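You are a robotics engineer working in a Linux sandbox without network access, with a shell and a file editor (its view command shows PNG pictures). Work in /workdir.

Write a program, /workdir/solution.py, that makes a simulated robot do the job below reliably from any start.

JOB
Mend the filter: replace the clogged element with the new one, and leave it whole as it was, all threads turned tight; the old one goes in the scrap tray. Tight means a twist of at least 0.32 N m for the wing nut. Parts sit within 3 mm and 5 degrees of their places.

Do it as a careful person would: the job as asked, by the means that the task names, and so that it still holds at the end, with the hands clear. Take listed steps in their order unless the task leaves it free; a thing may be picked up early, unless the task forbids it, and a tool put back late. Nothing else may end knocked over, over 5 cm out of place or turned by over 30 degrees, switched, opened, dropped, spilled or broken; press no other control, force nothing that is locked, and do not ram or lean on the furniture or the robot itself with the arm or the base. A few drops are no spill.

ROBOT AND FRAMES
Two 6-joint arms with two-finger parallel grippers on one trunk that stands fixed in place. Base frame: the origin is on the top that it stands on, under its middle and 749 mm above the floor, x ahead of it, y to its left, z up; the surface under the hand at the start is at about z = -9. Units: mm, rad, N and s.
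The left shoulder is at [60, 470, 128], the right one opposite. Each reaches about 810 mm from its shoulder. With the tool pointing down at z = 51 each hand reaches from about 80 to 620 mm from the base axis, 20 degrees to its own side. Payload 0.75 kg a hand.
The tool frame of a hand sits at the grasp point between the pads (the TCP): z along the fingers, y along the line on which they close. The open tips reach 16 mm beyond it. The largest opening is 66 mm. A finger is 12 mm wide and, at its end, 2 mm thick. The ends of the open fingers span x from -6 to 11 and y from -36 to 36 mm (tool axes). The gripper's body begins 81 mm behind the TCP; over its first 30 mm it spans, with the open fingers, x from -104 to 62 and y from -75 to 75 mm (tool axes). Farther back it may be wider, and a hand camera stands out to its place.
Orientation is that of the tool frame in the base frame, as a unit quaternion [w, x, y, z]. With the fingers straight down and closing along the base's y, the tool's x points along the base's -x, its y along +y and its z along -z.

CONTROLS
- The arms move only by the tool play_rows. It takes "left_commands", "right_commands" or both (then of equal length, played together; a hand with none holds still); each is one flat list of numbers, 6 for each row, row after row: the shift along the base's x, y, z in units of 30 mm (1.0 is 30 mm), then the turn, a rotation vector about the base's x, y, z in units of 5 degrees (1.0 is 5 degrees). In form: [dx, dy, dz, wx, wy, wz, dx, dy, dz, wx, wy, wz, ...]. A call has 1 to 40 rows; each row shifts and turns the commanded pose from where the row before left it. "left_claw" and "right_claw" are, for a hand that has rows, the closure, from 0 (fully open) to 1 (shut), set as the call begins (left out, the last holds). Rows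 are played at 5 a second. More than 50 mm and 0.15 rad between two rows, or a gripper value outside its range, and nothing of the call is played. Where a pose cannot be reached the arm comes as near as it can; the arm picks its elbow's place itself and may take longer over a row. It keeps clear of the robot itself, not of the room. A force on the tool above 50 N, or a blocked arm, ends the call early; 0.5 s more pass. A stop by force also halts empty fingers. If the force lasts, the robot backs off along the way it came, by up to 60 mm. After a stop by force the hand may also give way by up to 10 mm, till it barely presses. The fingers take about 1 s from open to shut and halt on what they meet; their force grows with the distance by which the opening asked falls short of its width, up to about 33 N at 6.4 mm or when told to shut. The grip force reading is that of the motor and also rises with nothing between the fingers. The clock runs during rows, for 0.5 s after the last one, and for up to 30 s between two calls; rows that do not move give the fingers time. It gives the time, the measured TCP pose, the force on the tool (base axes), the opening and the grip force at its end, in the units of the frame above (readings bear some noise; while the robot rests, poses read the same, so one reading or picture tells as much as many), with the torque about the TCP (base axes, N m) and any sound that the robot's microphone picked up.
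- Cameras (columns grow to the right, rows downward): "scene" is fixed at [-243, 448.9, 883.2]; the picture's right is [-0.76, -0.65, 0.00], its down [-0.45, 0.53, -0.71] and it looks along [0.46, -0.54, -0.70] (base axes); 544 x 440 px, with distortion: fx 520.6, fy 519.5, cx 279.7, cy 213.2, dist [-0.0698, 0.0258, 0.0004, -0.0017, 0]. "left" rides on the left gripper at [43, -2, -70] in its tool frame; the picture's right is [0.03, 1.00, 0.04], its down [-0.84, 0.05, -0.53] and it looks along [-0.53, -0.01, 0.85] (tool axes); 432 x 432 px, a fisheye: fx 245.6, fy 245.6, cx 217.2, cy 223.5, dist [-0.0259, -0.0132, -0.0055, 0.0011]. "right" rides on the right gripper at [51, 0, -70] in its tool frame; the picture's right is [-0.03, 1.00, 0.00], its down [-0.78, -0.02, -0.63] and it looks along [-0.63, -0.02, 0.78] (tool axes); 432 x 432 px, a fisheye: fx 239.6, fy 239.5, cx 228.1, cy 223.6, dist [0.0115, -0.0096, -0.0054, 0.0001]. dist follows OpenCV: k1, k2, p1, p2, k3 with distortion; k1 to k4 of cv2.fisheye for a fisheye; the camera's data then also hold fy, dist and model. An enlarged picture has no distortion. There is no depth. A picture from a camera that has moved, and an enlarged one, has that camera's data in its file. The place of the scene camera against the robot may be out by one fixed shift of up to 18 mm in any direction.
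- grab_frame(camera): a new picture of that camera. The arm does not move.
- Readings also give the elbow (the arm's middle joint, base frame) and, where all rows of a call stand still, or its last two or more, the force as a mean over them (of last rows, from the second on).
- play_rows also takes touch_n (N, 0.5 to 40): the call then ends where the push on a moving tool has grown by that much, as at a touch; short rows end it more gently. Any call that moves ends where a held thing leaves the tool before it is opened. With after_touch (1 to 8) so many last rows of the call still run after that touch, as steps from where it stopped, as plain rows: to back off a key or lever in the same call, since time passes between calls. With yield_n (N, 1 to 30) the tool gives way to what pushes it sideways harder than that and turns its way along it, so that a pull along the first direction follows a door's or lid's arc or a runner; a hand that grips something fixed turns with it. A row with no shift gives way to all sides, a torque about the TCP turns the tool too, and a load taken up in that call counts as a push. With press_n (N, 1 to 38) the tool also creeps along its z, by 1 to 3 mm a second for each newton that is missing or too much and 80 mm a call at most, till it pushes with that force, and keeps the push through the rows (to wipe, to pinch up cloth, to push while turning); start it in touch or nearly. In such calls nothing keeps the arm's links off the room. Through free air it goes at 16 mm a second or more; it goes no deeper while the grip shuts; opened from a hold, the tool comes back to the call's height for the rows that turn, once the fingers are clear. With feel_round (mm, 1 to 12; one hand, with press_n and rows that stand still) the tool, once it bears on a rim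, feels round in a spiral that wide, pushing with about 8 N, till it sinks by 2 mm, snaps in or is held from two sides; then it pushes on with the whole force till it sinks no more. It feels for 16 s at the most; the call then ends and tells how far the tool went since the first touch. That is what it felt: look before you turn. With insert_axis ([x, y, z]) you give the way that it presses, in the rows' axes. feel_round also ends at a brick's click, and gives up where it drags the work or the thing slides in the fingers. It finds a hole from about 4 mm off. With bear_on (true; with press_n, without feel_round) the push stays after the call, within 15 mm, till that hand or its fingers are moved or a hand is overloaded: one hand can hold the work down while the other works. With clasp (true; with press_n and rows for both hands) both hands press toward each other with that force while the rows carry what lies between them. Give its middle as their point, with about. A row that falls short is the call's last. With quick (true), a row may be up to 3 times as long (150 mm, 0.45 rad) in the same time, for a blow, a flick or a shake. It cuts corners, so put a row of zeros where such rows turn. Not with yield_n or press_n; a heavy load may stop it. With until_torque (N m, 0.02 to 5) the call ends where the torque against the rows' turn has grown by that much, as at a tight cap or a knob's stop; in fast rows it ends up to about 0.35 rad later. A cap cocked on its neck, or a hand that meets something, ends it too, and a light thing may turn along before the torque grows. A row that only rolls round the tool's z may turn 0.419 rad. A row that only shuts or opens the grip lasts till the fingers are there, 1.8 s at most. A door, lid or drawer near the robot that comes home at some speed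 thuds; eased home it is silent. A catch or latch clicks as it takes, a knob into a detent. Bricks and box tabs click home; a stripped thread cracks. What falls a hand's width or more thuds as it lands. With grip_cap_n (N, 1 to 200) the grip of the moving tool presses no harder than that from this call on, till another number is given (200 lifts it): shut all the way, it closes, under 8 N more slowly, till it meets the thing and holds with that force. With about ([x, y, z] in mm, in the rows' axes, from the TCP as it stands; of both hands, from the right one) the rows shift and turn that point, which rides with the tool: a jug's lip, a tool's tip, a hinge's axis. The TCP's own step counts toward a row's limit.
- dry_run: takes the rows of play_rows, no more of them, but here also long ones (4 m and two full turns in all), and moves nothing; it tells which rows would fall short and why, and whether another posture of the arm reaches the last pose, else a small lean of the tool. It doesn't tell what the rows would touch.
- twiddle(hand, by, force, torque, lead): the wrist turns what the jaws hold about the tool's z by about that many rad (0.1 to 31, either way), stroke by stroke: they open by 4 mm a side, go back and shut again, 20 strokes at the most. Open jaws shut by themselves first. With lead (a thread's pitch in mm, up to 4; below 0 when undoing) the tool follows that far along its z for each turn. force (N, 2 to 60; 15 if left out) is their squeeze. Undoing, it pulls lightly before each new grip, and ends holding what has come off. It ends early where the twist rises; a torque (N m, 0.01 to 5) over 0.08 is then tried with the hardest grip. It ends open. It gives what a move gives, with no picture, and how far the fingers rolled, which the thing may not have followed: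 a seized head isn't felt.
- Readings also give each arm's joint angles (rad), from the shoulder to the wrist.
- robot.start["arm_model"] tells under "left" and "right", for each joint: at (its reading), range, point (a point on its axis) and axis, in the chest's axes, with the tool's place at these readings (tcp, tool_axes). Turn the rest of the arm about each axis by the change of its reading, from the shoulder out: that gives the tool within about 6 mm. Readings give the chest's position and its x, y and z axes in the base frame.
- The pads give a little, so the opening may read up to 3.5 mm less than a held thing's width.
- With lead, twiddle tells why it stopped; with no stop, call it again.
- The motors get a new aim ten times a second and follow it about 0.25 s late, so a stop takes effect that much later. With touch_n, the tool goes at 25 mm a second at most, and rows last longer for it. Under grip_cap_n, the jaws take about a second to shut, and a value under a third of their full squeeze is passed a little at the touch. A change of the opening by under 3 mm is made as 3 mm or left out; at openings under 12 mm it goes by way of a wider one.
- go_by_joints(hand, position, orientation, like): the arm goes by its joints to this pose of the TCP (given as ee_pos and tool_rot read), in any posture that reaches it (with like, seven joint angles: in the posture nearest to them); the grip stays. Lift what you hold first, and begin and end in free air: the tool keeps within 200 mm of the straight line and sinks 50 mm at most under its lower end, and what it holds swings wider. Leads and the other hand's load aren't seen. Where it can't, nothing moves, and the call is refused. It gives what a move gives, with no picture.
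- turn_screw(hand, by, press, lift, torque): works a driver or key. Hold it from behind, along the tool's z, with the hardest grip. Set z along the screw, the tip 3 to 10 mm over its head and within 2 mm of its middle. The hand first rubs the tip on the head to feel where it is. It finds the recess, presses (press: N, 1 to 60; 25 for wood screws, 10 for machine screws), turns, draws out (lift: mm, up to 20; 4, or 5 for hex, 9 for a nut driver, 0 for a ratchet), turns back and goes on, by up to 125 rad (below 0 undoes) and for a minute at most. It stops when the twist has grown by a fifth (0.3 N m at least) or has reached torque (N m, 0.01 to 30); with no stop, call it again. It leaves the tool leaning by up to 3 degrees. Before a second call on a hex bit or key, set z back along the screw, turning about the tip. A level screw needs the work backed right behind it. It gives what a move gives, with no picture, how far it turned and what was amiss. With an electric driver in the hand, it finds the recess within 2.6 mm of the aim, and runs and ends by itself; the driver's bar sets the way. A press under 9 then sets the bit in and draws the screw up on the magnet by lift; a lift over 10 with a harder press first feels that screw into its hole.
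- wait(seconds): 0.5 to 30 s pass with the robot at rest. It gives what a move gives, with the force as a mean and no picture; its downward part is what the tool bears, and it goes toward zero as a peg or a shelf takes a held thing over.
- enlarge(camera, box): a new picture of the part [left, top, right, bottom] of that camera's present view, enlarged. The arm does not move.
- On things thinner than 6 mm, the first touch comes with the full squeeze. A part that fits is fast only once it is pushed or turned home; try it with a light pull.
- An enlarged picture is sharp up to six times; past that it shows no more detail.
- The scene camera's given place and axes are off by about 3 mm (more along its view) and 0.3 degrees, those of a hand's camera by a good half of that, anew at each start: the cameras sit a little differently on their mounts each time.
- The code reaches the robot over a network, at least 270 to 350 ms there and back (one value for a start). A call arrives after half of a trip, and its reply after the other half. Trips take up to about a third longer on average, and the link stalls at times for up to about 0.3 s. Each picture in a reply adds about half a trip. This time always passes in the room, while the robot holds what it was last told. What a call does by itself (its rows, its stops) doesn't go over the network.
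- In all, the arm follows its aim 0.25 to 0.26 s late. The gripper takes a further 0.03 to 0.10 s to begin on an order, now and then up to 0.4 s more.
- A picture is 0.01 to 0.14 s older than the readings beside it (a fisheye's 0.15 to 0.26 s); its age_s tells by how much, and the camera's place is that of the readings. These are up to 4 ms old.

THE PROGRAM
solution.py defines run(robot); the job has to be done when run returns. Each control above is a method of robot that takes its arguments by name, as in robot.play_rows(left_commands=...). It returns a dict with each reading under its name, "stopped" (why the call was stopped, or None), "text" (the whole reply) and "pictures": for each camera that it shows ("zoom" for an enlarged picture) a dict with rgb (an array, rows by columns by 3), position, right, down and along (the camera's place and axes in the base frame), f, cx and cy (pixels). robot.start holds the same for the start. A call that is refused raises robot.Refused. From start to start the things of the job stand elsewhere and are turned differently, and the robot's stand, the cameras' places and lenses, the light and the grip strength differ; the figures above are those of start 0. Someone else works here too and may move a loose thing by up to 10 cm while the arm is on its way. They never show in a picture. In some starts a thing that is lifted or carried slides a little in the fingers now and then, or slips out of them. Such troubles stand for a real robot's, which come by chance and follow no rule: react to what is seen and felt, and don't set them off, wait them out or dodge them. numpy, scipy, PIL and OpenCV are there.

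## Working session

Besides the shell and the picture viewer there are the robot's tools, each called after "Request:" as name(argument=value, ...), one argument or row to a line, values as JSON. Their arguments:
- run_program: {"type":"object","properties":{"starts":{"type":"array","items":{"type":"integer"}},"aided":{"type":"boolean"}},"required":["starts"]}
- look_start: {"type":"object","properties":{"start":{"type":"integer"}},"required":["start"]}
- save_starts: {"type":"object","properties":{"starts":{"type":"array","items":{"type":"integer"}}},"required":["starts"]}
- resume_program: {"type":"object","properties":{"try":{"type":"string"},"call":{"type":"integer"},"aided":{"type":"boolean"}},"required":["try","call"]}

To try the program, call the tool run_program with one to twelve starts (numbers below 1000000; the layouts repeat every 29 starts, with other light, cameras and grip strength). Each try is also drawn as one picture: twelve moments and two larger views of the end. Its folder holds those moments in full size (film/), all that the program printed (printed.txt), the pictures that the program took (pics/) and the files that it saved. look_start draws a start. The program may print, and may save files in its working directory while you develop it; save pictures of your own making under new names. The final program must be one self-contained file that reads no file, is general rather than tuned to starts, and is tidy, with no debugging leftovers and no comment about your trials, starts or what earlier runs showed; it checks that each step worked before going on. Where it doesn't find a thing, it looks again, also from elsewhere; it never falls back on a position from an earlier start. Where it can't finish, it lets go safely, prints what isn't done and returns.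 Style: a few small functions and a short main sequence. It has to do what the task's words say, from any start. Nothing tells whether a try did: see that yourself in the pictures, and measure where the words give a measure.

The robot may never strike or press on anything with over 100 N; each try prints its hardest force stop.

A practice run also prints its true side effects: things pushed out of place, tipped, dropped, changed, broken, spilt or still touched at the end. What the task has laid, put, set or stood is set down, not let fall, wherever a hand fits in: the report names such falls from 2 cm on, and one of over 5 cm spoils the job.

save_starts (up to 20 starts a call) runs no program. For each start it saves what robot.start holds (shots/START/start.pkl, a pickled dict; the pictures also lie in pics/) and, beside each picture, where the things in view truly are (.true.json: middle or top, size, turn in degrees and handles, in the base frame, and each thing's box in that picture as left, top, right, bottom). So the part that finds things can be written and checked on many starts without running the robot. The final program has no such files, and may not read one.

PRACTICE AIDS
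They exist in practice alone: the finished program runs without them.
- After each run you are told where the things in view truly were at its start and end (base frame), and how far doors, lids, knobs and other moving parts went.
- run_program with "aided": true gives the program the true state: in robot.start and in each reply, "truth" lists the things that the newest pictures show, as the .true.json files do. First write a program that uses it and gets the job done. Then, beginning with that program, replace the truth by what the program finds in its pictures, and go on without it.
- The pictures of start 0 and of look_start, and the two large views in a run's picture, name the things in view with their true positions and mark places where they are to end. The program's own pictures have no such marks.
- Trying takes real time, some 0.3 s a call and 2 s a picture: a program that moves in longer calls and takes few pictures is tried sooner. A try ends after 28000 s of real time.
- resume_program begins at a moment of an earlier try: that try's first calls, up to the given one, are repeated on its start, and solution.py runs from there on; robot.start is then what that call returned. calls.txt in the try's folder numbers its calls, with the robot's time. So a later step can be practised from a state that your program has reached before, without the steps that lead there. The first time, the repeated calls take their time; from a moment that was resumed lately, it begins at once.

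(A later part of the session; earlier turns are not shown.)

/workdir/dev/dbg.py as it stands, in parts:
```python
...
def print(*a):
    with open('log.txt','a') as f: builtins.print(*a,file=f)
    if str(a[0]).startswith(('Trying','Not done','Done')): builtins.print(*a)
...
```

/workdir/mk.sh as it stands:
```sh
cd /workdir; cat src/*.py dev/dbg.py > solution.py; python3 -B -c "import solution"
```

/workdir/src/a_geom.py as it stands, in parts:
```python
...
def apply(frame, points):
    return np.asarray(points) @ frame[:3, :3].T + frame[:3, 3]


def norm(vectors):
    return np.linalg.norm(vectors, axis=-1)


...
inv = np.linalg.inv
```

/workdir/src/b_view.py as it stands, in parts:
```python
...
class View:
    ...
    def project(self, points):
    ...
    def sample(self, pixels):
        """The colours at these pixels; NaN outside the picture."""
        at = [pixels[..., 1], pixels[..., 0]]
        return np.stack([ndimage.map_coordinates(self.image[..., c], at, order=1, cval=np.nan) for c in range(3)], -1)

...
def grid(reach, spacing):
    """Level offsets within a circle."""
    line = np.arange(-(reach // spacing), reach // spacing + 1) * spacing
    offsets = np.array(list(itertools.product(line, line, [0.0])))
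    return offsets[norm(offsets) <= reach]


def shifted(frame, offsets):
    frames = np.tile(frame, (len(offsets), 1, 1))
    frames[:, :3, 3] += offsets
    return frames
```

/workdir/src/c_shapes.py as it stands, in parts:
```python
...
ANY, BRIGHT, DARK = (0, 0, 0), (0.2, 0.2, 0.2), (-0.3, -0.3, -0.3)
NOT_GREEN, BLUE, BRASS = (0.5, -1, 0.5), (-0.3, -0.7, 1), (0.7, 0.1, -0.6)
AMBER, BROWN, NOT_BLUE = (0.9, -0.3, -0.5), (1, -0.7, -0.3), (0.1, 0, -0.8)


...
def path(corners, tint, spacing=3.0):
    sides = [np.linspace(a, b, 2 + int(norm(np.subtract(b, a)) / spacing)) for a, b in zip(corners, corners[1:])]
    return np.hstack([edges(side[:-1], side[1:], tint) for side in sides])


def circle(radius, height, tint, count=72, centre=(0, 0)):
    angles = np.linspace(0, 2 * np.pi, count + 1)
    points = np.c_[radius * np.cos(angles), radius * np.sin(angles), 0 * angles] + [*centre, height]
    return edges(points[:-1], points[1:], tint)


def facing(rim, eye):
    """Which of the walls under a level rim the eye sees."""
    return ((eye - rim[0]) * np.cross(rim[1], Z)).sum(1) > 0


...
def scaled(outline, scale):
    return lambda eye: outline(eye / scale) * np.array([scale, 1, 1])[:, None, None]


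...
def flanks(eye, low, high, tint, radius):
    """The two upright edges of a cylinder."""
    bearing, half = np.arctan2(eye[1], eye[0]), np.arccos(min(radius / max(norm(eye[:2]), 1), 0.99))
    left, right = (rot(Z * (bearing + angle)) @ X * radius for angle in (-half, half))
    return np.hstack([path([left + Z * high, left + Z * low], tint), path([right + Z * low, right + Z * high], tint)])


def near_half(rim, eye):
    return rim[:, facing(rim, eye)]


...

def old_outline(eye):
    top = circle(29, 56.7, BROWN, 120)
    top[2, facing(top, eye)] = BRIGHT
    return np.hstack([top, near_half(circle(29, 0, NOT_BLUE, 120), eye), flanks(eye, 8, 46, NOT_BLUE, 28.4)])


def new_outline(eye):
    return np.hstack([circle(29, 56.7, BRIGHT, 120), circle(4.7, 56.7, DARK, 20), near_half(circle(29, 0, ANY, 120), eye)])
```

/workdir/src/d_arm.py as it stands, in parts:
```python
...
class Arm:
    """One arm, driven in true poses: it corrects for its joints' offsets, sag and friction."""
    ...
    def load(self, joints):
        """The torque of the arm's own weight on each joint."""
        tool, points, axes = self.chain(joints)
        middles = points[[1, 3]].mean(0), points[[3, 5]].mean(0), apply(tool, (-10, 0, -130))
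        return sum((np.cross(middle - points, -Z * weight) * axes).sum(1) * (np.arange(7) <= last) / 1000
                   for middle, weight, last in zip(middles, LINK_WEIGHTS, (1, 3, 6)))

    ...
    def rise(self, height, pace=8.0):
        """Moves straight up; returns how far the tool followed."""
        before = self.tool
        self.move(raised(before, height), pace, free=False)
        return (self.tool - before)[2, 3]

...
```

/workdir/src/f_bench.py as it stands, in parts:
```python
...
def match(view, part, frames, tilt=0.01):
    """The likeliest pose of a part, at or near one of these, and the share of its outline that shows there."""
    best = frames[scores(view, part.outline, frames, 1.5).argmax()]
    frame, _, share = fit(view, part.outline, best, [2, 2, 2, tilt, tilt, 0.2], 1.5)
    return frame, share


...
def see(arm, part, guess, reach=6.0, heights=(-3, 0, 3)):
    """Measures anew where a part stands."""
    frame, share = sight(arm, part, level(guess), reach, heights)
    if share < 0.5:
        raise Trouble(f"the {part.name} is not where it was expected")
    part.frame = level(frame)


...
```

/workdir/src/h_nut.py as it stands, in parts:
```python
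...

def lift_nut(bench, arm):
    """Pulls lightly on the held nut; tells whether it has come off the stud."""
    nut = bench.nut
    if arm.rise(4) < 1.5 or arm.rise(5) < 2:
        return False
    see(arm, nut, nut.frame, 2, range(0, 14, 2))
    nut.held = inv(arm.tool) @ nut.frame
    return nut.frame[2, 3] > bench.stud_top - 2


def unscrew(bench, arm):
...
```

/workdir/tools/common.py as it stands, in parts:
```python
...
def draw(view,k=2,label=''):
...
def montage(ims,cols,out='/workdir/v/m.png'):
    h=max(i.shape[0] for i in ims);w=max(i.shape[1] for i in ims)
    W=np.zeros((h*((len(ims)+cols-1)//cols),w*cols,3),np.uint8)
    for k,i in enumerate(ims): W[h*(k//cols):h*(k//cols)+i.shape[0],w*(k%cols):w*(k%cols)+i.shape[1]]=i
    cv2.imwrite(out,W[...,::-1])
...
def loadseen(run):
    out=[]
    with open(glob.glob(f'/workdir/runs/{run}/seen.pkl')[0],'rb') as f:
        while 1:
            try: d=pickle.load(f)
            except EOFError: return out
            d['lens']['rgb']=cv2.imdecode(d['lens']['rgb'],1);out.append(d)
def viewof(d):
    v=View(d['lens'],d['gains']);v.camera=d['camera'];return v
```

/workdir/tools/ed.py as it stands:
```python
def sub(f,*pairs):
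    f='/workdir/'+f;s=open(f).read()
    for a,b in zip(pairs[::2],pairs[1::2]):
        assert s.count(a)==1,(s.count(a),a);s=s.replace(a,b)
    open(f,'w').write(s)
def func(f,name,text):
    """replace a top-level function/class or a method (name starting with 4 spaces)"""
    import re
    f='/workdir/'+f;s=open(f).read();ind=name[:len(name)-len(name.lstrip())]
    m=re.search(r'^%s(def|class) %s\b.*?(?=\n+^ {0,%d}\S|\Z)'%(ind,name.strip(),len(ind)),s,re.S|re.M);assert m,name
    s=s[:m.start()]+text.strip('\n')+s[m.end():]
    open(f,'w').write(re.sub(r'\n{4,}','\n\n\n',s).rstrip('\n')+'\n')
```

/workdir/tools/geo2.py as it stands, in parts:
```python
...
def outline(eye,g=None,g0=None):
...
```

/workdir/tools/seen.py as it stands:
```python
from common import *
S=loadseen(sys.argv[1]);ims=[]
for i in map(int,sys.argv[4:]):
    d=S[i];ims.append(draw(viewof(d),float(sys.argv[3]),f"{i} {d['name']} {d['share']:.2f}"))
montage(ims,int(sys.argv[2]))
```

```bash
cd /workdir; ls runs/016_start16 runs/016_start28; cut -c1-190 runs/016_start28/log.txt | head -120
```

```text
runs/016_start16:
calls.txt
film
film.png
log.txt
pics
printed.txt
seen.pkl
solution.py

runs/016_start28:
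calls.txt
film
film.png
log.txt
pics
printed.txt
seen.pkl
solution.py
cal [315.9  30.1  -7.5] [54.6  0.8]
    see0 new element 0.82 d [-0.4  4.4  0.1] seat [-81.3 -60.8 -33.8] tilt [ 0.  -0.5] hand [-151.3  282.2  340.4]
search new element [234.6 -30.6  -7.5] 0.817072114605589 0.6805555555555556
plan wing nut left lean 0.00 cost 0.00 [315.9  30.1 118.7] [350.  240.   -7.5]
    see1 wing nut 0.84 d [ 0.1 -0.4 -0.4] seat [ 0.1 -0.4 -0.4] tilt [0.4 0.1] hand [ 0.  -0.3 60.9]
  off t102 [-0.2 -0.3 20.5] q7 1.56 lag 0.012 Fz 5.3 T -0.13 w 14.6
    see2 wing nut 0.81 d [0.4 0.7 0.2] seat [ 0.5  0.2 -0.1] tilt [ 0.3 -0. ] hand [-0.8  0.1 20.6]
  off t123 [-1.1 -0.6 21.4] q7 1.55 lag 0.013 Fz 0.2 T -0.09 w 14.5
    see3 wing nut 0.80 d [-0.4 -0.   0.7] seat [0.  0.2 0.6] tilt [0.4 0.1] hand [-1.6  0.1 20.8]
  off t142 [-0.4 -0.  20.5] q7 1.55 lag 0.011 Fz 0.1 T -0.11 w 15.1
    see4 wing nut 0.80 d [0.1 0.1 0.4] seat [0.1 0.3 1. ] tilt [0.4 0.1] hand [-0.7  0.1 19.6]
  off t161 [-0.6 -0.2 23.6] q7 1.56 lag 0.015 Fz 2.1 T -0.14 w 14.0
    see5 wing nut 0.78 d [0.1 0.1 0.8] seat [0.2 0.4 1.8] tilt [0.5 0.2] hand [-1.1  0.1 21.9]
  off t180 [-0.3  0.1 23.1] q7 1.56 lag 0.015 Fz 5.6 T -0.14 w 14.6
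    see6 wing nut 0.83 d [-0.2  0.   0.6] seat [0.1 0.5 2.4] tilt [0.5 0.1] hand [-0.5  0.1 20.7]
  off t199 [ 0.1  0.1 24.5] q7 1.56 lag 0.017 Fz 1.5 T -0.11 w 14.2
    see7 wing nut 0.78 d [-0.1 -0.2  0.5] seat [-0.   0.2  2.9] tilt [0.4 0.1] hand [ 0.1  0.1 21.6]
  off t217 [-0.2 -0.1 24.5] q7 1.56 lag 0.014 Fz 1.0 T -0.09 w 14.6
    see8 wing nut 0.77 d [ 0.  -0.   0.8] seat [-0.   0.2  3.8] tilt [0.5 0.1] hand [-0.3  0.1 20.7]
  off t236 [-0.5 -0.3 25.1] q7 1.55 lag 0.017 Fz 0.3 T -0.1 w 14.4
    see9 wing nut 0.80 d [0.1 0.1 0.2] seat [0.1 0.3 4. ] tilt [ 0.4 -0.1] hand [-0.9  0.1 21.1]
  off t255 [-0.5  0.  24.7] q7 1.55 lag 0.020 Fz 0.2 T -0.1 w 14.9
    see10 wing nut 0.76 d [0.1 0.2 0.7] seat [0.2 0.5 4.7] tilt [0.4 0.1] hand [-0.9  0.1 20. ]
  off t278 [-0.5 -0.4 25.1] q7 1.56 lag 0.015 Fz 6.0 T -0.13 w 15.0
    see11 wing nut 0.75 d [-0.1 -0.3  0.7] seat [0.1 0.2 5.4] tilt [0.7 0.4] hand [-0.8  0.1 19.6]
  off t300 [ 0.3  0.1 26.1] q7 1.56 lag 0.012 Fz 0.2 T -0.1 w 14.9
    see12 wing nut 0.74 d [0.2 0.1 0.6] seat [0.3 0.3 6. ] tilt [0.3 0.2] hand [-0.1  0.1 20. ]
  off t319 [-0.2 -0.3 26.7] q7 1.57 lag 0.008 Fz 0.9 T -0.18 w 14.6
    see13 wing nut 0.74 d [-0.2 -0.2  0.5] seat [0.1 0.1 6.5] tilt [0.6 0.2] hand [-0.5  0.1 20.2]
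  off t342 [-0.3 -0.2 27. ] q7 1.56 lag 0.010 Fz 3.9 T -0.13 w 14.9
    see14 wing nut 0.72 d [-0.1  0.3  0.4] seat [0.  0.4 6.9] tilt [ 0.4 -0.1] hand [-0.6  0.1 20.1]
  off t364 [-0.7  0.1 30.5] q7 1.57 lag 0.008 Fz -1.1 T -0.12 w 14.6
    see15 wing nut 0.68 d [-0.3  0.2  3.1] seat [-0.3  0.5 10. ] tilt [0.4 0.2] hand [-0.6  0.1 20.4]
    see16 wing nut 0.14 d [-0.5  1.1 -0.2] seat [-0.8  1.7  9.8] tilt [ 0.3 -0.4] hand [-1.  -0.9 38.1]
Trying again: the wing nut is not where it was expected
    see17 wing nut 0.11 d [ 0.1  0.9 -0.3] seat [-0.2  1.4  9.7] tilt [0.1 0.1] hand [-2.6 -8.2 53.2]
Trying again: the wing nut is not where it was expected
    see18 wing nut 0.08 d [ 0.8 -3.6  8.3] seat [ 0.5 -3.1 18.3] tilt [-0.1 -0.1] hand [ -2.6 -19.5  59.4]
Trying again: the wing nut is not where it was expected
    see19 wing nut 0.07 d [-0.1 -3.1 11.4] seat [-0.3 -2.6 21.4] tilt [-0.2  0.2] hand [ -3.2 -25.6  69.1]
Trying again: the wing nut is not where it was expected
    see20 wing nut 0.09 d [2.6 2.2 2.5] seat [ 2.3  2.8 12.5] tilt [-0.  -0.1] hand [ -9.9 -31.3  91.9]
Trying again: the wing nut is not where it was expected
Not done: the wing nut could not be moved
```

```bash
cd /workdir; cut -c1-170 runs/016_start16/log.txt | sed -n 28,100p
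```

```text
  off t322 [-0.3 -0.6 29.8] q7 -1.62 lag -0.006 Fz -0.8 T -0.17 w 16.1
    see13 wing nut 0.66 d [-0.2 -0.2  0.9] seat [-0.8 -0.3  8.4] tilt [ 0.1 -0.1] hand [-0.6 -0.  21.4]
  off t343 [ 0.1 -0.1 28.9] q7 -1.61 lag -0.010 Fz 2.9 T -0.12 w 16.4
    see14 wing nut 0.65 d [ 0.4  0.4 -0. ] seat [-0.4  0.1  8.4] tilt [0.8 0. ] hand [-0.6 -0.  20.5]
    see15 wing nut 0.66 d [-0.8 -0.6  6.8] seat [-1.2 -0.5 15.2] tilt [0.6 0.3] hand [-0.5 -0.1 20.3]
    see16 wing nut 0.72 d [ 0.2  0.1 -0.3] seat [  72.4 -200.3  -69.3] tilt [-0.1 -0.1] hand [-0.7 -0.1 20.6]
    see17 wing nut 0.67 d [ 0.7  0.6 -0.9] seat [  72.8 -200.   -83.2] tilt [-1.3 -1.6] hand [-1.6  0.  21.5]
    lower 6.7/0 5.5/2 4.0/2 2.5/2 1.3/3 1.2/7 1.0/12
    see18 wing nut 0.92 d [-0.4 -0.1  0.2] seat [  70.4 -200.5 -135.8] tilt [-0.4 -0.4] hand [-3.1  0.9 57.1]
plan cover right lean 0.00 cost 0.00 [ 228.8 -134.5  119.2] [   5.  -180.    -3.6]
    see19 cover 0.97 d [ 0.1 -0.1  0. ] seat [ 0.1 -0.1  0. ] tilt [0.1 0. ] hand [ 3.   2.  90.9]
    see20 cover 0.97 d [ 0.  -0.2  0.4] seat [ 0.1 -0.3  0.4] tilt [-0.   0.1] hand [ 5.5 -0.1 38.6]
    lower 11.0/4 8.1/4 6.2/1 3.4/3 1.1/2 0.9/1
  shut t438 [ 0.2  0.2 -0.6] q7 -0.01 lag -0.002 Fz 0.7 T -0.06 w 57.4
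    see21 cover 0.94 d [ 0.1 -0.1  0.1] seat [-224.3  -43.4  -53. ] tilt [ 0.2 -0.3] hand [ 3.7  0.  19.5]
    see22 cover 0.98 d [ 0.  -0.   0.1] seat [-224.   -44.3  -65.5] tilt [ 0.1 -0.2] hand [ 3.7  0.  19.4]
    lower 17.1/2 10.3/3 6.0/2 2.8/2 1.7/7 1.7/9 1.7/12
    see23 cover 0.90 d [ 0.2 -0.3 -0.2] seat [-223.5  -44.6 -121.2] tilt [-0.1 -0. ] hand [ 3.6  0.2 44.2]
plan sight ring right lean 0.00 cost 0.00 [ 228.8 -134.5   92.6] [ 285.  -465.    -3.6]
    see24 sight ring 0.80 d [ 0.1 -0.5 -0.8] seat [ 0.1 -0.5 -0.8] tilt [ 0.4 -0.2] hand [ 3.5 -0.8 98. ]
    see25 sight ring 0.81 d [ 0.3 -0.   0.5] seat [ 0.4 -0.5 -0.3] tilt [ 0.4 -0.1] hand [ 6.1 -0.7 52.1]
    lower 15.4/2 9.9/3 7.4/4 4.8/3 1.8/1 0.6/2
  shut t514 [-0.2 -0.2  0.3] q7 -0.02 lag -0.000 Fz 2.2 T 0.04 w 57.8
    see26 sight ring 0.97 d [-0.1  0.1  0.1] seat [  56.4 -331.6  -26.6] tilt [-0.1 -0.2] hand [ 3.3  0.  27.4]
    see27 sight ring 0.98 d [ 0.  0. -0.] seat [  55.7 -330.2  -41.6] tilt [0.3 0. ] hand [ 3.3  0.  27.4]
    lower 22.7/4 15.6/1 10.2/2 7.0/1 4.2/2 2.1/3 1.4/13
    see28 sight ring 0.96 d [-0.4  0.9 -0.5] seat [  57.5 -330.6  -95.1] tilt [-0.  -0.1] hand [ 4.5  1.4 58.4]
tray [199. 161.] [143. 181.]
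plan old element left lean 0.56 cost 0.56 [ 228.8 -134.5   33.2] [199.4 161.1   0.4]
    see29 old element 0.92 d [-0.2 -0.4 -0.7] seat [-0.2 -0.4 -0.7] tilt [-0.   0.1] hand [ 65.2  -0.3 110.1]
    see30 old element 0.89 d [-0.2  0.2  0.1] seat [-0.4 -0.2 -0.6] tilt [0.  0.1] hand [40.2 -1.7 73.2]
    lower 4.4/2 3.7/2 4.1/3 4.0/4 2.7/4 2.3/-1 1.0/4
  shut t637 [ 0.3 -0.4  0.7] q7 -0.02 lag -0.005 Fz 0.1 T -0.03 w 57.4
    see31 old element 0.86 d [ 0.3 -0.2  0.8] seat [-29.7 294.8  37.1] tilt [ 0.1 -0. ] hand [24.2 -0.2 48.7]
    see32 old element 0.79 d [0. 0. 0.] seat [-30.3 294.8  21.8] tilt [0.1 0. ] hand [24.2 -0.2 48.6]
    lower 7.8/4 4.2/2 2.0/2 1.6/2 1.5/7 1.4/9 1.3/12
    see33 old element 0.23 d [ 2.8 -6.6  3. ] seat [-20.2 283.6 -27.6] tilt [-0.3 -0.1] hand [37.2 -2.5 81.2]
Trying again: the old element is not where it was expected
    see34 old element 0.37 d [-2.4  2.3  4.1] seat [-25.5 292.5 -26.5] tilt [-0.1 -0.2] hand [  2.7  -1.2 200.6]
    see35 old element 0.31 d [ 0.9 -2.1 -6.6] seat [ 0.9 -2.1 -6.6] tilt [-0.4 -0.7] hand [ 93.2   2.  158. ]
    see36 old element 0.17 d [-1.3  5.3  0.3] seat [ -0.1 369.9 -36.5] tilt [-0.3 -0.4] hand [ -45.  -111.4  330.7]
search old element [228.7 235.3  -3.3] 0.1658454606027314 0.5555555555555556
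    see37 old element 0.10 d [ 4.6 -0.7  1.3] seat [-69.2 353.9 -35.5] tilt [0.3 0.2] hand [   5.4 -161.4  330.1]
search old element [159.6 219.3  -2.3] 0.09718887252424231 0.4305555555555556
    see38 old element 0.10 d [-2.4 -4.7  0.3] seat [288.8 264.8 -36.5] tilt [-0.2  0. ] hand [-346.   -49.   327.6]
search old element [517.6 130.3  -3.3] 0.09614236615561506 0.4861111111111111
    see39 old element 0.10 d [-1.6  1.8 -3.4] seat [  4.6 371.4 -40.2] tilt [0.3 0.3] hand [-115.8  -20.2  335.2]
search old element [233.4 236.8  -7. ] 0.10035704914648928 0.5972222222222222
    see40 old element 0.04 d [-0.8  0.4 -0.9] seat [-49.6 359.9 -37.7] tilt [0.1 0.1] hand [-126.5  -74.6  332.7]
search old element [179.2 225.4  -4.5] 0.043297173881530766 0.375
    see41 old element 0.27 d [3.9 5.4 2.2] seat [-34.9 249.9 -34.6] tilt [-0.5 -0.5] hand [-236.7  -61.4  329.2]
search old element [193.9 115.4  -1.3] 0.2692673924889895 0.0
    see42 old element 0.14 d [0.8 3.2 0.9] seat [  2.  362.8 -35.9] tilt [-0.7  0.3] hand [  71.1 -101.6  332.4]
search old element [230.8 228.2  -2.7] 0.1414483099868617 0.5416666666666666
    see43 old element 0.07 d [ 5.1 -1.9  0.3] seat [-53.7 352.6 -36.5] tilt [-0.2 -0. ] hand [125.7 -86.7 333. ]
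search old element [175.1 218.1  -3.3] 0.07221112076117069 0.3333333333333333
    see44 old element 0.21 d [-3.1  6.9  1.8] seat [ 13.1 261.4 -35. ] tilt [-0.8 -0.2] hand [ 104.8 -197.8  331.7]
search old element [241.9 126.9  -1.8] 0.21310012207031248 0.2222222222222222
    see45 old element 0.10 d [-2.4  5.6 -0.6] seat [  8.7 370.1 -37.4] tilt [ 0.1 -0.3] hand [-73.6  90.  331.2]
search old element [237.6 235.6  -4.2] 0.10499129443911452 0.5972222222222222
    see46 old element 0.10 d [ 2.1 -4.8 -0.3] seat [-41.7 349.7 -37.2] tilt [0.4 1.6] hand [-126.9   79.3  331.2]
search old element [187.1 215.2  -3.9] 0.10052925987243652 0.3055555555555556
    see47 old element 0.05 d [-2.3 -0.3  0.9] seat [-116.1  319.3  -35.9] tilt [-0.3 -0. ] hand [-205.8   63.9  330.2]
search old element [112.7 184.7  -2.6] 0.05478065641799776 0.5138888888888888
    see48 old element 0.13 d [-1.8 -5.4 -4. ] seat [  4.3 359.2 -40.9] tilt [-0.2 -0.1] hand [130.2  -1.4 333.9]
search old element [233.2 224.6  -7.6] 0.130743979409103 0.5416666666666666
    see49 old element 0.08 d [ 0.9 -1.  -0.7] seat [-67.9 353.5 -37.5] tilt [0.3 0.1] hand [144.7  69.7 331.5]
search old element [160.9 219.   -4.3] 0.08255897366270729 0.3611111111111111
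    see50 old element 0.01 d [-6.   4.9  2.2] seat [175.2 629.5 -34.6] tilt [-0. -0.] hand [-159.1 -137.5  327. ]
search old element [404.  494.9  -1.4] 0.005357839100396455 0.8194444444444444
    see51 old element 0.21 d [-1.   6.5  1.9] seat [ -74.8 -144.   -34.9] tilt [ 0.8 -0. ] hand [ 42.1 113.7 331.8]
search old element [ 154.  -278.5   -1.7] 0.2130680928911482 0.3888888888888889
    see52 old element 0.18 d [-2.8  1.6  4.3] seat [ -1.6 -18.8 -32.5] tilt [-0.1 -0.5] hand [-86.2 181.4 329.2]
```

```bash
cd /workdir/tools; python3 seen.py 016_start16 4 0.9 17 18 22 27 30 32 33 34; cp ../v/m.png ../v/m1.png; python3 seen.py 016_start28 3 0.9 14 15 16; cat ../runs/016_start16/printed.txt | head -30; grep -n "" ../runs/016_start16/calls.txt | sed -n '1,5p'; wc -l ../runs/016_start16/calls.txt
```

```text
Trying again: the old element is not where it was expected
Trying again: the old element was not found
Trying again: the old element was not found
Trying again: the old element was not found
Trying again: the old element was not found
Not done: the old element could not be moved
1:1 3.3 s play_rows
2:2 6.0 s play_rows
3:3 7.9 s enlarge
4:4 15.0 s play_rows
5:5 15.4 s enlarge
631 ../runs/016_start16/calls.txt
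```

View /workdir/v/m1.png

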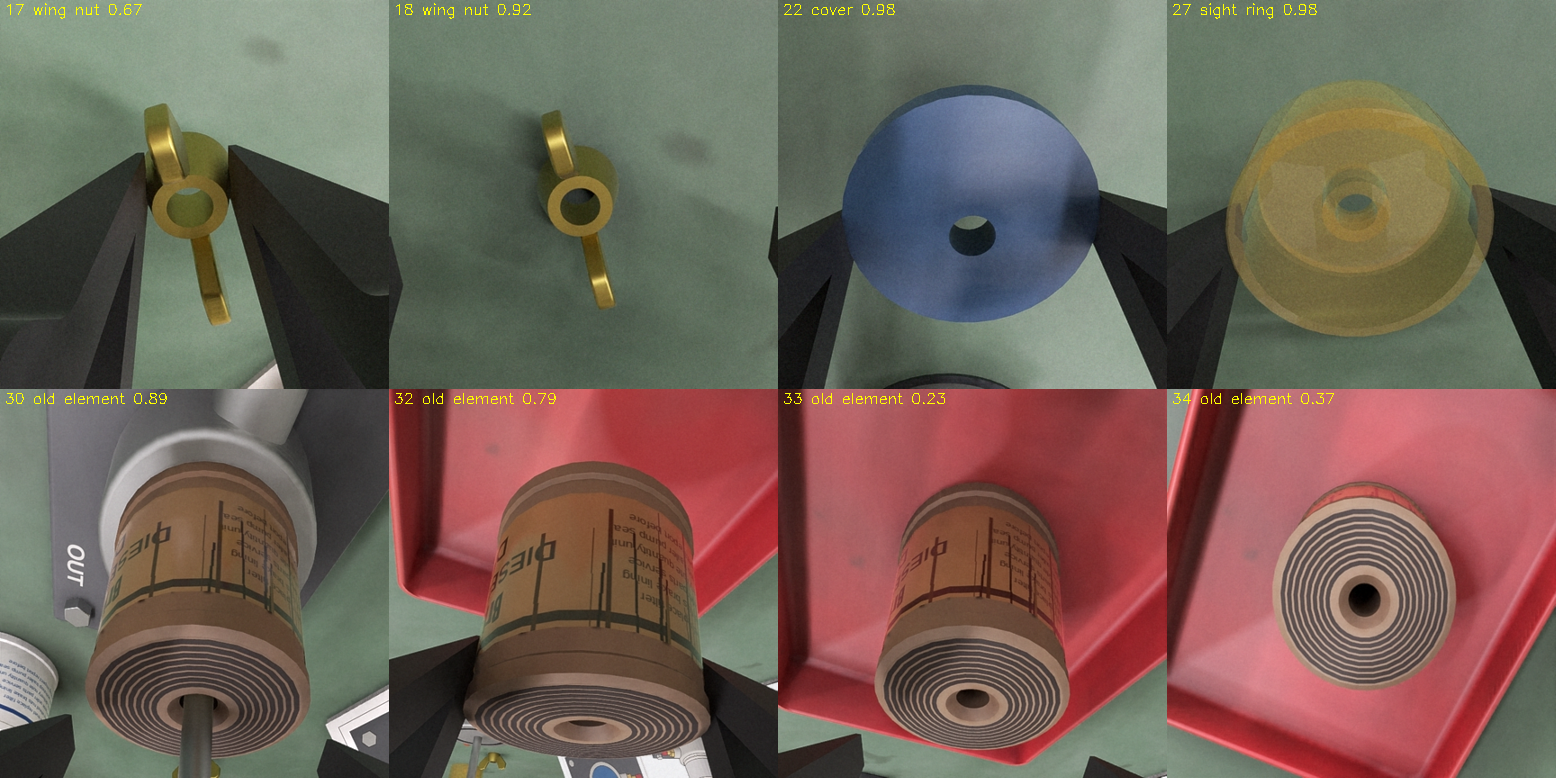

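```bash
cd /workdir; cat >> dev/dbg.py <<'E'
_play=Arm.play
def play(self,aims,**o):
    q0=self.joints;a0=self.aim
    try: _play(self,aims,**o)
    finally:
        import sys
        names=[];fr=sys._getframe(1)
        while fr and len(names)<4: names.append(fr.f_code.co_name);fr=fr.f_back
        L=sys._getframe(1).f_locals
        with open('moves.pkl','ab') as f: pickle.dump(dict(side=self.side,t=self.reply['time'],q0=q0,a0=a0,q=self.joints,aim=self.aim,bias=self.bias,load=self.load(self.joints),tool=self.tool,target=L.get('target'),course=L.get('course'),leads=L.get('leads'),free=L.get('free'),names=names,F=self.reply[self.side+'_contact_force'],T=self.reply[self.side+'_ft_torque'],w=self.width),f)
Arm.play=play
E
cat >> tools/common.py <<'E'
def loadmoves(run):
    out=[]
    with open(glob.glob(f'/workdir/runs/{run}/moves.pkl')[0],'rb') as f:
        while 1:
            try: out.append(pickle.load(f))
            except EOFError: return out
E
cat > tools/old2.py <<'E'
from common import *
import types
def o2(eye):
    top = circle(29, 56.7, ANY, 120)
    top[2, facing(top, eye)] = BRIGHT
    return np.hstack([top, circle(9.4, 56.7, BRIGHT, 36), near_half(circle(29, 0, ANY, 120), eye), flanks(eye, 8, 46, ANY, 28.4)])
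def scores(view, outline, frames, gap=3.0):
    edge = outline(apply(inv(frames[len(frames) // 2]), view.camera[:3, 3]))
    points, tangents, tints = edge[:, ::1 + edge.shape[1] // 90]
    outward = gap * np.cross(tangents, Z)
    inner, outer = (view.sample(view.project(side @ frames[:, :3, :3].transpose(0, 2, 1) + frames[:, None, :3, 3]))
                    for side in (points - outward, points + outward))
    fall=np.nan_to_num(inner-outer)
    contrast = np.where(tints.any(1),(fall*tints).sum(-1),norm(fall)/3)
    return np.mean(contrast / (np.abs(contrast) + 8), 1)
ims=[]
for run in sorted(glob.glob('/workdir/runs/01[3-9]*/seen.pkl')):
    run=run.split('/')[-2];n=0
    for i,d in enumerate(loadseen(run)):
        if d['name'][0]!='o' or n>6 or 'scale' not in d: continue
        n+=1
        v=viewof(d);P=types.SimpleNamespace(outline=scaled(o2,d['scale']))
        r=d['reach']
        fr,sh=match(v,P,shifted(d['guess'],np.vstack([grid(r,max(r/8,1))+Z*z for z in (-3,0,3)])))
        print(run,i,round(d['share'],2),round(sh,2),(fr-d['guess'])[:3,3],(d['frame']-d['guess'])[:3,3])
        ims.append(draw(v,.7,'%.2f'%sh))
montage(ims[-15:],5)
E
cd tools; python3 old2.py
```

```text
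013_start16 27 0.39 0.63 [-0.02 -0.44 -2.42] [-14.18   0.    -3.45]
013_start16 28 0.41 0.77 [-0.24 -0.12  0.01] [-2.66 -2.22 -4.54]
014_start16 29 0.89 0.64 [ 0.01 -0.45 -2.04] [-0.16 -0.03 -0.31]
014_start16 30 0.84 0.53 [-1.23 -2.84 -1.6 ] [-0.36  0.16  0.5 ]
014_start16 31 0.51 0.8 [-0.65 -0.11  0.48] [ 2.36 -7.39 -0.34]
014_start16 32 0.45 0.6 [-2.17  5.85 -3.48] [ 0.16  0.05 -0.03]
014_start16 33 0.08 0.12 [-8.75 10.6  -1.54] [-11.34   7.08  -3.69]
014_start16 34 0.06 0.07 [ 9.41 -7.03 -0.67] [-12.97   4.32  -5.33]
016_start16 29 0.92 0.65 [ 0.05 -1.13 -3.32] [-0.24 -0.43 -0.73]
016_start16 30 0.89 0.79 [-0.22  0.21  0.13] [-0.2   0.19  0.08]
016_start16 31 0.86 0.78 [ 0.34 -0.19  0.76] [ 0.33 -0.18  0.84]
016_start16 32 0.79 0.78 [ 0.04  0.   -0.09] [0.   0.03 0.05]
016_start16 33 0.23 0.79 [-1.67  1.16 -1.18] [ 2.85 -6.63  3.02]
016_start16 34 0.37 0.77 [-2.26  1.92 -2.99] [-2.45  2.29  4.1 ]
016_start16 35 0.31 0.16 [-4.68 13.58 -8.37] [ 0.91 -2.14 -6.57]
```

```bash
cd /workdir/tools; cat > prof.py <<'E'
exec(open('old2.py').read().split('ims=[]')[0])
S=loadseen('016_start16')
for i in (34,29):
    d=S[i];v=viewof(d);P=types.SimpleNamespace(outline=scaled(o2,d['scale']));r=d['reach']
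    fr,sh=match(v,P,shifted(d['guess'],np.vstack([grid(r,max(r/8,1))+Z*z for z in (-3,0,3)])))
    if i==29: fr=d['frame']
    print(i,[(round(R,2),int(np.nanmedian(v.sample(v.project(apply(fr,circle(R,56.7,ANY)[0]*d['scale']))).mean(1)))) for R in np.arange(3,30,.4).tolist()])
S=loadseen('016_start28');d=S[0]
montage([draw(viewof(d),1.5),draw(viewof(loadseen('016_start16')[0]),1.5)],2)
E
python3 prof.py
```

```text
34 [(3.0, 13), (3.4, 17), (3.8, 23), (4.2, 29), (4.6, 36), (5.0, 62), (5.4, 93), (5.8, 103), (6.2, 105), (6.6, 107), (7.0, 109), (7.4, 111), (7.8, 118), (8.2, 138), (8.6, 153), (9.0, 159), (9.4, 160), (9.8, 161), (10.2, 163), (10.6, 156), (11.0, 124), (11.4, 84), (11.8, 85), (12.2, 105), (12.6, 145), (13.0, 125), (13.4, 85), (13.8, 85), (14.2, 102), (14.6, 146), (15.0, 125), (15.4, 86), (15.8, 84), (16.2, 101), (16.6, 146), (17.0, 121), (17.4, 86), (17.8, 84), (18.2, 101), (18.6, 144), (19.0, 121), (19.4, 87), (19.8, 83), (20.2, 100), (20.6, 142), (21.0, 121), (21.4, 87), (21.8, 82), (22.2, 99), (22.6, 140), (23.0, 121), (23.4, 87), (23.8, 83), (24.2, 98), (24.6, 140), (25.0, 121), (25.4, 87), (25.8, 83), (26.2, 96), (26.6, 137), (27.0, 156), (27.4, 152), (27.8, 146), (28.2, 144), (28.6, 145), (29.0, 130), (29.4, 116), (29.8, 124)]
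29 [(3.0, 52), (3.4, 52), (3.8, 51), (4.2, 49), (4.6, 46), (5.0, 46), (5.4, 45), (5.8, 47), (6.2, 47), (6.6, 51), (7.0, 55), (7.4, 61), (7.8, 71), (8.2, 82), (8.6, 99), (9.0, 107), (9.4, 108), (9.8, 107), (10.2, 100), (10.6, 91), (11.0, 66), (11.4, 64), (11.8, 73), (12.2, 76), (12.6, 73), (13.0, 70), (13.4, 65), (13.8, 77), (14.2, 78), (14.6, 76), (15.0, 74), (15.4, 67), (15.8, 79), (16.2, 81), (16.6, 79), (17.0, 79), (17.4, 69), (17.8, 81), (18.2, 83), (18.6, 80), (19.0, 85), (19.4, 72), (19.8, 84), (20.2, 85), (20.6, 82), (21.0, 87), (21.4, 73), (21.8, 85), (22.2, 87), (22.6, 84), (23.0, 88), (23.4, 77), (23.8, 85), (24.2, 86), (24.6, 86), (25.0, 87), (25.4, 80), (25.8, 88), (26.2, 92), (26.6, 114), (27.0, 122), (27.4, 126), (27.8, 127), (28.2, 125), (28.6, 124), (29.0, 123), (29.4, 118), (29.8, 116)]
```

View /workdir/v/m.png

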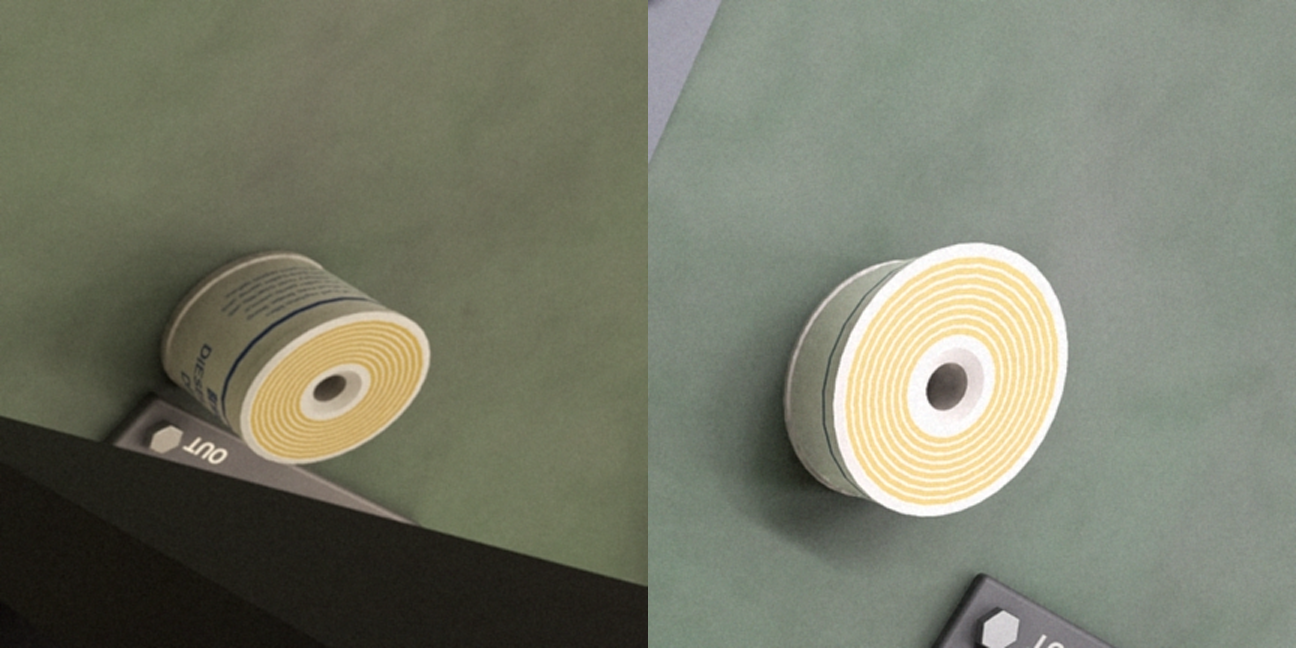

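```bash
cd /workdir/tools; cat > old2.py <<'E'
from common import *
import types
def mk(far,side,intr):
  def o2(eye):
    top = circle(29, 56.7, far, 90)
    top[2, facing(top, eye)] = BRIGHT
    ex=[circle(11, 56.7, BRIGHT, 36),circle(26.4, 56.7, DARK, 60)][:intr]
    return np.hstack([top, *ex, near_half(circle(29, 0, side, 120), eye), flanks(eye, 8, 46, side, 28.4)])
  return o2
V=[mk(ANY,NOT_BLUE,2),mk(ANY,ANY,2),mk(ANY,NOT_BLUE,1),mk(BROWN,NOT_BLUE,2),mk(BRIGHT,DARK,2)]
for run in sorted(glob.glob('/workdir/runs/01[3-9]*/seen.pkl')):
    run=run.split('/')[-2];n=0
    for i,d in enumerate(loadseen(run)):
        if d['name'][0]!='o' or n>7 or 'scale' not in d: continue
        n+=1
        v=viewof(d);r=d['reach'];out=[]
        for o in V:
            P=types.SimpleNamespace(outline=scaled(o,d['scale']))
            fr,sh=match(v,P,shifted(d['guess'],np.vstack([grid(r,max(r/8,1))+Z*z for z in (-3,0,3)])))
            out.append('%.2f %5.1f%5.1f%5.1f |'%(sh,*(fr-d['guess'])[:3,3]))
        print(run[:3],i,*out)
E
python3 old2.py
```

```text
013 27 0.68  -0.3  0.4  0.2 | 0.70  -0.3  0.4  0.3 | 0.77  -0.2  0.1 -0.5 | 0.78  -0.3  0.4  0.1 | 0.63  -0.3  0.5  0.4 |
013 28 0.63  -0.2 -0.1  0.0 | 0.63  -0.2 -0.1  0.0 | 0.73  -0.2 -0.1  0.0 | 0.61  -0.4  0.3  1.0 | 0.59  -0.4  0.4  1.0 |
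014 29 0.70  -0.3  0.4  0.4 | 0.72  -0.3  0.4  0.5 | 0.78  -0.2  0.1 -0.3 | 0.78  -0.3  0.3  0.3 | 0.64  -0.3  0.4  0.5 |
014 30 0.61  -0.5  0.7  1.4 | 0.64  -0.6  0.7  1.5 | 0.74  -0.4  0.2  0.5 | 0.61  -0.5  0.7  1.5 | 0.58  -0.5  0.7  1.5 |
014 31 0.55   1.0 -4.9 -0.1 | 0.52   1.6 -2.5  0.0 | 0.45  -0.8  2.8  1.3 | 0.54   1.0 -4.8  0.0 | 0.51  -0.9  0.3  1.4 |
014 32 0.36   1.4  0.9  0.1 | 0.40   1.3  0.8  0.1 | 0.54  -1.1  3.9  0.2 | 0.37   0.7 -0.3 -0.3 | 0.28   5.9 -4.2 -0.9 |
014 33 0.21   1.1 -3.0 -6.5 | 0.09 -10.4  4.1  0.5 | 0.26   1.1 -2.9 -6.0 | 0.13   0.2 -0.6  0.0 | 0.21   1.1 -2.9 -6.0 |
014 34 0.14   0.5  0.2  0.7 | 0.14   0.4  0.7  2.2 | 0.16   0.3  0.0  0.9 | 0.13   0.5  0.1  0.7 | 0.12   0.4  1.4  3.9 |
016 29 0.76  -0.3 -0.2 -0.1 | 0.76  -0.3 -0.2 -0.1 | 0.62   0.0 -1.1 -3.2 | 0.79  -0.3 -0.2 -0.2 | 0.64  -0.3 -0.1  0.1 |
016 30 0.63  -0.3  0.7  1.0 | 0.64  -0.2  0.2  0.2 | 0.74  -0.2  0.2  0.1 | 0.64  -0.3  0.4  0.2 | 0.60  -0.3  0.7  1.1 |
016 31 0.63   0.1  0.4  1.7 | 0.70   0.0  0.4  1.7 | 0.77   0.3 -0.2  0.8 | 0.61   0.0  0.4  1.7 | 0.62   0.1  0.4  1.7 |
016 32 0.62  -0.3  0.6  0.9 | 0.70  -0.3  0.6  0.9 | 0.72   0.0 -0.0 -0.1 | 0.59  -0.3  0.6  0.9 | 0.61  -0.3  0.6  0.9 |
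016 33 0.52  -1.7  1.2 -1.2 | 0.64  -1.7  1.2 -1.1 | 0.59  -1.7  1.2 -1.1 | 0.28   5.7 -0.5 -0.7 | 0.54  -1.7  1.3 -1.1 |
016 34 0.88  -2.3  1.9 -2.9 | 0.95  -2.3  1.9 -2.8 | 0.84  -2.3  1.9 -2.9 | 0.63  -2.3  1.9 -2.4 | 0.74  -2.3  2.0 -2.5 |
016 35 0.29   0.9 -2.0 -6.3 | 0.10  -8.7 -4.1  1.4 | 0.36   0.8 -1.9 -5.4 | 0.26   0.9 -2.0 -6.4 | 0.26   0.9 -2.2 -7.1 |
016 36 0.09   8.0 -0.4  1.3 | 0.11   7.8 -0.2  2.0 | 0.10   0.4  5.5  3.1 | 0.06   8.0  0.2  2.9 | 0.10  -1.4  3.9 -1.8 |
```

```bash
cd /workdir; cat > /tmp/p.py <<'E'
import sys;sys.path.insert(0,'/workdir/tools')
from ed import *
func('src/c_shapes.py','old_outline','''
def old_outline(eye):
    top = circle(29, 56.7, ANY, 90)
    top[2, facing(top, eye)] = BRIGHT
    return np.hstack([top, circle(11, 56.7, BRIGHT, 36), circle(26.4, 56.7, DARK, 60),
                      near_half(circle(29, 0, ANY, 120), eye), flanks(eye, 8, 46, ANY, 28.4)])
''')
sub('src/c_shapes.py','AMBER, BROWN, NOT_BLUE = (0.9, -0.3, -0.5), (1, -0.7, -0.3), (0.1, 0, -0.8)\n','',
'NOT_GREEN, BLUE, BRASS = (0.5, -1, 0.5), (-0.3, -0.7, 1), (0.7, 0.1, -0.6)','NOT_GREEN, BLUE, BRASS, AMBER = (0.5, -1, 0.5), (-0.3, -0.7, 1), (0.7, 0.1, -0.6), (0.9, -0.3, -0.5)')
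func('src/h_nut.py','lift_nut','''
def lift_nut(bench, arm):
    """Pulls lightly on the held nut; tells whether it has come off the stud."""
    nut, start = bench.nut, arm.tool[2, 3]
    if arm.rise(4) < 1.5 or arm.rise(5) < 2:
        return False
    see(arm, nut, nut.frame, 4, np.arange(0, arm.tool[2, 3] - start + 2, 2))
    nut.held = inv(arm.tool) @ nut.frame
    return nut.frame[2, 3] > bench.stud_top - 2
''')
E
python3 /tmp/p.py; sh mk.sh
```

```text
(no output)
```

Request:
run_program(
  starts=[16,28,2,3],
)

```text
start 16: the program ran to its end; ended at 1511 s after 825 calls; force stops 0; side effects: us filter nut is still touched; picture: runs/017_start16/film.png
truly, at the start (base frame, mm): new element middle [155.0, -274.0, 28.0], turned -106.0 degrees; sight ring middle [235.0, -138.0, 108.0], turned -88.0 degrees; filter cover middle [235.0, -138.0, 128.0], turned -88.0 degrees; wing nut middle [235.0, -138.0, 148.0], turned -88.0 degrees; clogged element middle [235.0, -138.0, 65.0], turned -88.0 degrees; scrap tray top [209.0, 155.0, 3.0], turned -84.0 degrees; diesel filter box middle [577.0, 419.0, 34.0], turned -112.0 degrees; diesel filter box middle [581.0, 539.0, 34.0], turned -100.0 degrees; leaflet middle [492.0, -68.0, 123.0], turned -101.0 degrees
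truly, at the end (base frame, mm): new element middle [235.0, -137.0, 65.0], turned -108.0 degrees; sight ring middle [235.0, -137.0, 108.0], turned -88.0 degrees; filter cover middle [235.0, -137.0, 128.0], turned -88.0 degrees; wing nut middle [239.0, -156.0, 190.0], turned 153.0 degrees; clogged element middle [205.0, 164.0, 32.0], turned -76.0 degrees; scrap tray top [209.0, 155.0, 3.0], turned -84.0 degrees; leaflet middle [492.0, -68.0, 123.0], turned -101.0 degrees; scrap tray middle [209.0, 155.0, 16.0], turned -84.0 degrees; diesel filter box middle [577.0, 419.0, 34.0], turned -112.0 degrees
Trying again: the fingers did not get round the old element
Trying again: the left arm was stopped: stopped in row 15 (left hand): the held thing left the tool; the commanded pose is now the measured one
Trying again: the wing nut does not go onto the stud
Trying again: the wing nut is not where it was expected
Trying again: the wing nut is not where it was expected
Trying again: the wing nut is not where it was expected
Trying again: the wing nut is not where it was expected
Not done: the wing nut could not be moved

start 28: the program ran to its end; ended at 1623 s after 876 calls; force stops 0; side effects: none; picture: runs/017_start28/film.png
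truly, at the start (base frame, mm): new element middle [233.0, -32.0, 21.0], turned 75.0 degrees; sight ring middle [317.0, 29.0, 94.0], turned -89.0 degrees; filter cover middle [317.0, 29.0, 113.0], turned -89.0 degrees; wing nut middle [317.0, 29.0, 131.0], turned -89.0 degrees; clogged element middle [317.0, 29.0, 54.0], turned -89.0 degrees; scrap tray top [164.0, 268.0, -3.0], turned -119.0 degrees; scrap tray middle [164.0, 268.0, 10.0], turned -119.0 degrees; leaflet middle [519.0, -3.0, 136.0], turned -97.0 degrees; test oil bottle middle [639.0, -531.0, 108.0], turned -107.0 degrees
truly, at the end (base frame, mm): new element middle [317.0, 30.0, 54.0], turned 69.0 degrees; sight ring middle [317.0, 29.0, 94.0], turned -90.0 degrees; filter cover middle [316.0, 30.0, 113.0], turned -88.0 degrees; wing nut middle [317.0, 29.0, 131.0], turned 106.0 degrees; clogged element middle [165.0, 269.0, 24.0], turned -93.0 degrees; scrap tray top [164.0, 268.0, -3.0], turned -119.0 degrees; scrap tray middle [164.0, 268.0, 10.0], turned -119.0 degrees
Done

start 2: the program ran to its end; ended at 760 s after 322 calls; force stops 0; side effects: us filter nut is still touched; picture: runs/017_start2/film.png
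truly, at the start (base frame, mm): new element middle [353.0, -245.0, 26.0], turned -103.0 degrees; sight ring middle [302.0, -66.0, 107.0], turned -89.0 degrees; filter cover middle [302.0, -66.0, 128.0], turned -89.0 degrees; wing nut middle [302.0, -66.0, 150.0], turned -176.0 degrees; clogged element middle [302.0, -66.0, 63.0], turned -89.0 degrees; scrap tray top [356.0, 195.0, -1.0], turned -75.0 degrees; scrap tray middle [356.0, 195.0, 12.0], turned -75.0 degrees; leaflet middle [610.0, -15.0, 123.0], turned -94.0 degrees
truly, at the end (base frame, mm): new element middle [353.0, -245.0, 26.0], turned -103.0 degrees; sight ring middle [302.0, -66.0, 107.0], turned -89.0 degrees; filter cover middle [302.0, -66.0, 128.0], turned -89.0 degrees; wing nut middle [302.0, -66.0, 158.0], turned 146.0 degrees; clogged element middle [302.0, -66.0, 63.0], turned -89.0 degrees; scrap tray top [356.0, 195.0, -1.0], turned -75.0 degrees; leaflet middle [610.0, -15.0, 123.0], turned -94.0 degrees; scrap tray middle [356.0, 195.0, 12.0], turned -75.0 degrees
Trying again: the right arm was stopped: stopped in row 3 (right hand): the held thing left the tool; the commanded pose is now the measured one
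Trying again: the right arm was stopped: stopped in row 3 (right hand): the held thing left the tool; the commanded pose is now the measured one
Trying again: the right arm was stopped: stopped in row 14 (right hand): the held thing left the tool; the commanded pose is now the measured one
Trying again: the right arm was stopped: stopped in row 14 (right hand): the held thing left the tool; the commanded pose is now the measured one
Trying again: the wing nut is not where it was expected
Not done: the wing nut could not be moved

start 3: the program ran to its end; ended at 1491 s after 822 calls; force stops 0; side effects: none; picture: runs/017_start3/film.png
truly, at the start (base frame, mm): new element middle [210.0, -313.0, 23.0], turned 144.0 degrees; sight ring middle [210.0, -156.0, 103.0], turned -92.0 degrees; filter cover middle [210.0, -156.0, 123.0], turned -92.0 degrees; wing nut middle [210.0, -156.0, 144.0], turned -154.0 degrees; clogged element middle [210.0, -156.0, 60.0], turned -92.0 degrees; scrap tray top [80.0, 187.0, -2.0], turned -110.0 degrees; leaflet middle [463.0, -226.0, 126.0], turned -91.0 degrees; diesel filter box middle [556.0, 482.0, 30.0], turned -108.0 degrees; diesel filter box middle [575.0, 381.0, 30.0], turned -149.0 degrees
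truly, at the end (base frame, mm): new element middle [210.0, -156.0, 60.0], turned 165.0 degrees; sight ring middle [210.0, -156.0, 103.0], turned -92.0 degrees; filter cover middle [210.0, -156.0, 123.0], turned -90.0 degrees; wing nut middle [210.0, -156.0, 143.0], turned -87.0 degrees; clogged element middle [72.0, 175.0, 27.0], turned -78.0 degrees; scrap tray top [80.0, 187.0, -2.0], turned -110.0 degrees; leaflet middle [463.0, -226.0, 126.0], turned -91.0 degrees; scrap tray middle [80.0, 187.0, 11.0], turned -110.0 degrees; diesel filter box middle [575.0, 381.0, 30.0], turned -149.0 degrees; diesel filter box middle [556.0, 482.0, 30.0], turned -108.0 degrees
Trying again: the right arm was stopped: stopped in row 7 (right hand): the held thing left the tool; the commanded pose is now the measured one
Trying again: the fingers did not get round the old element
Done
```

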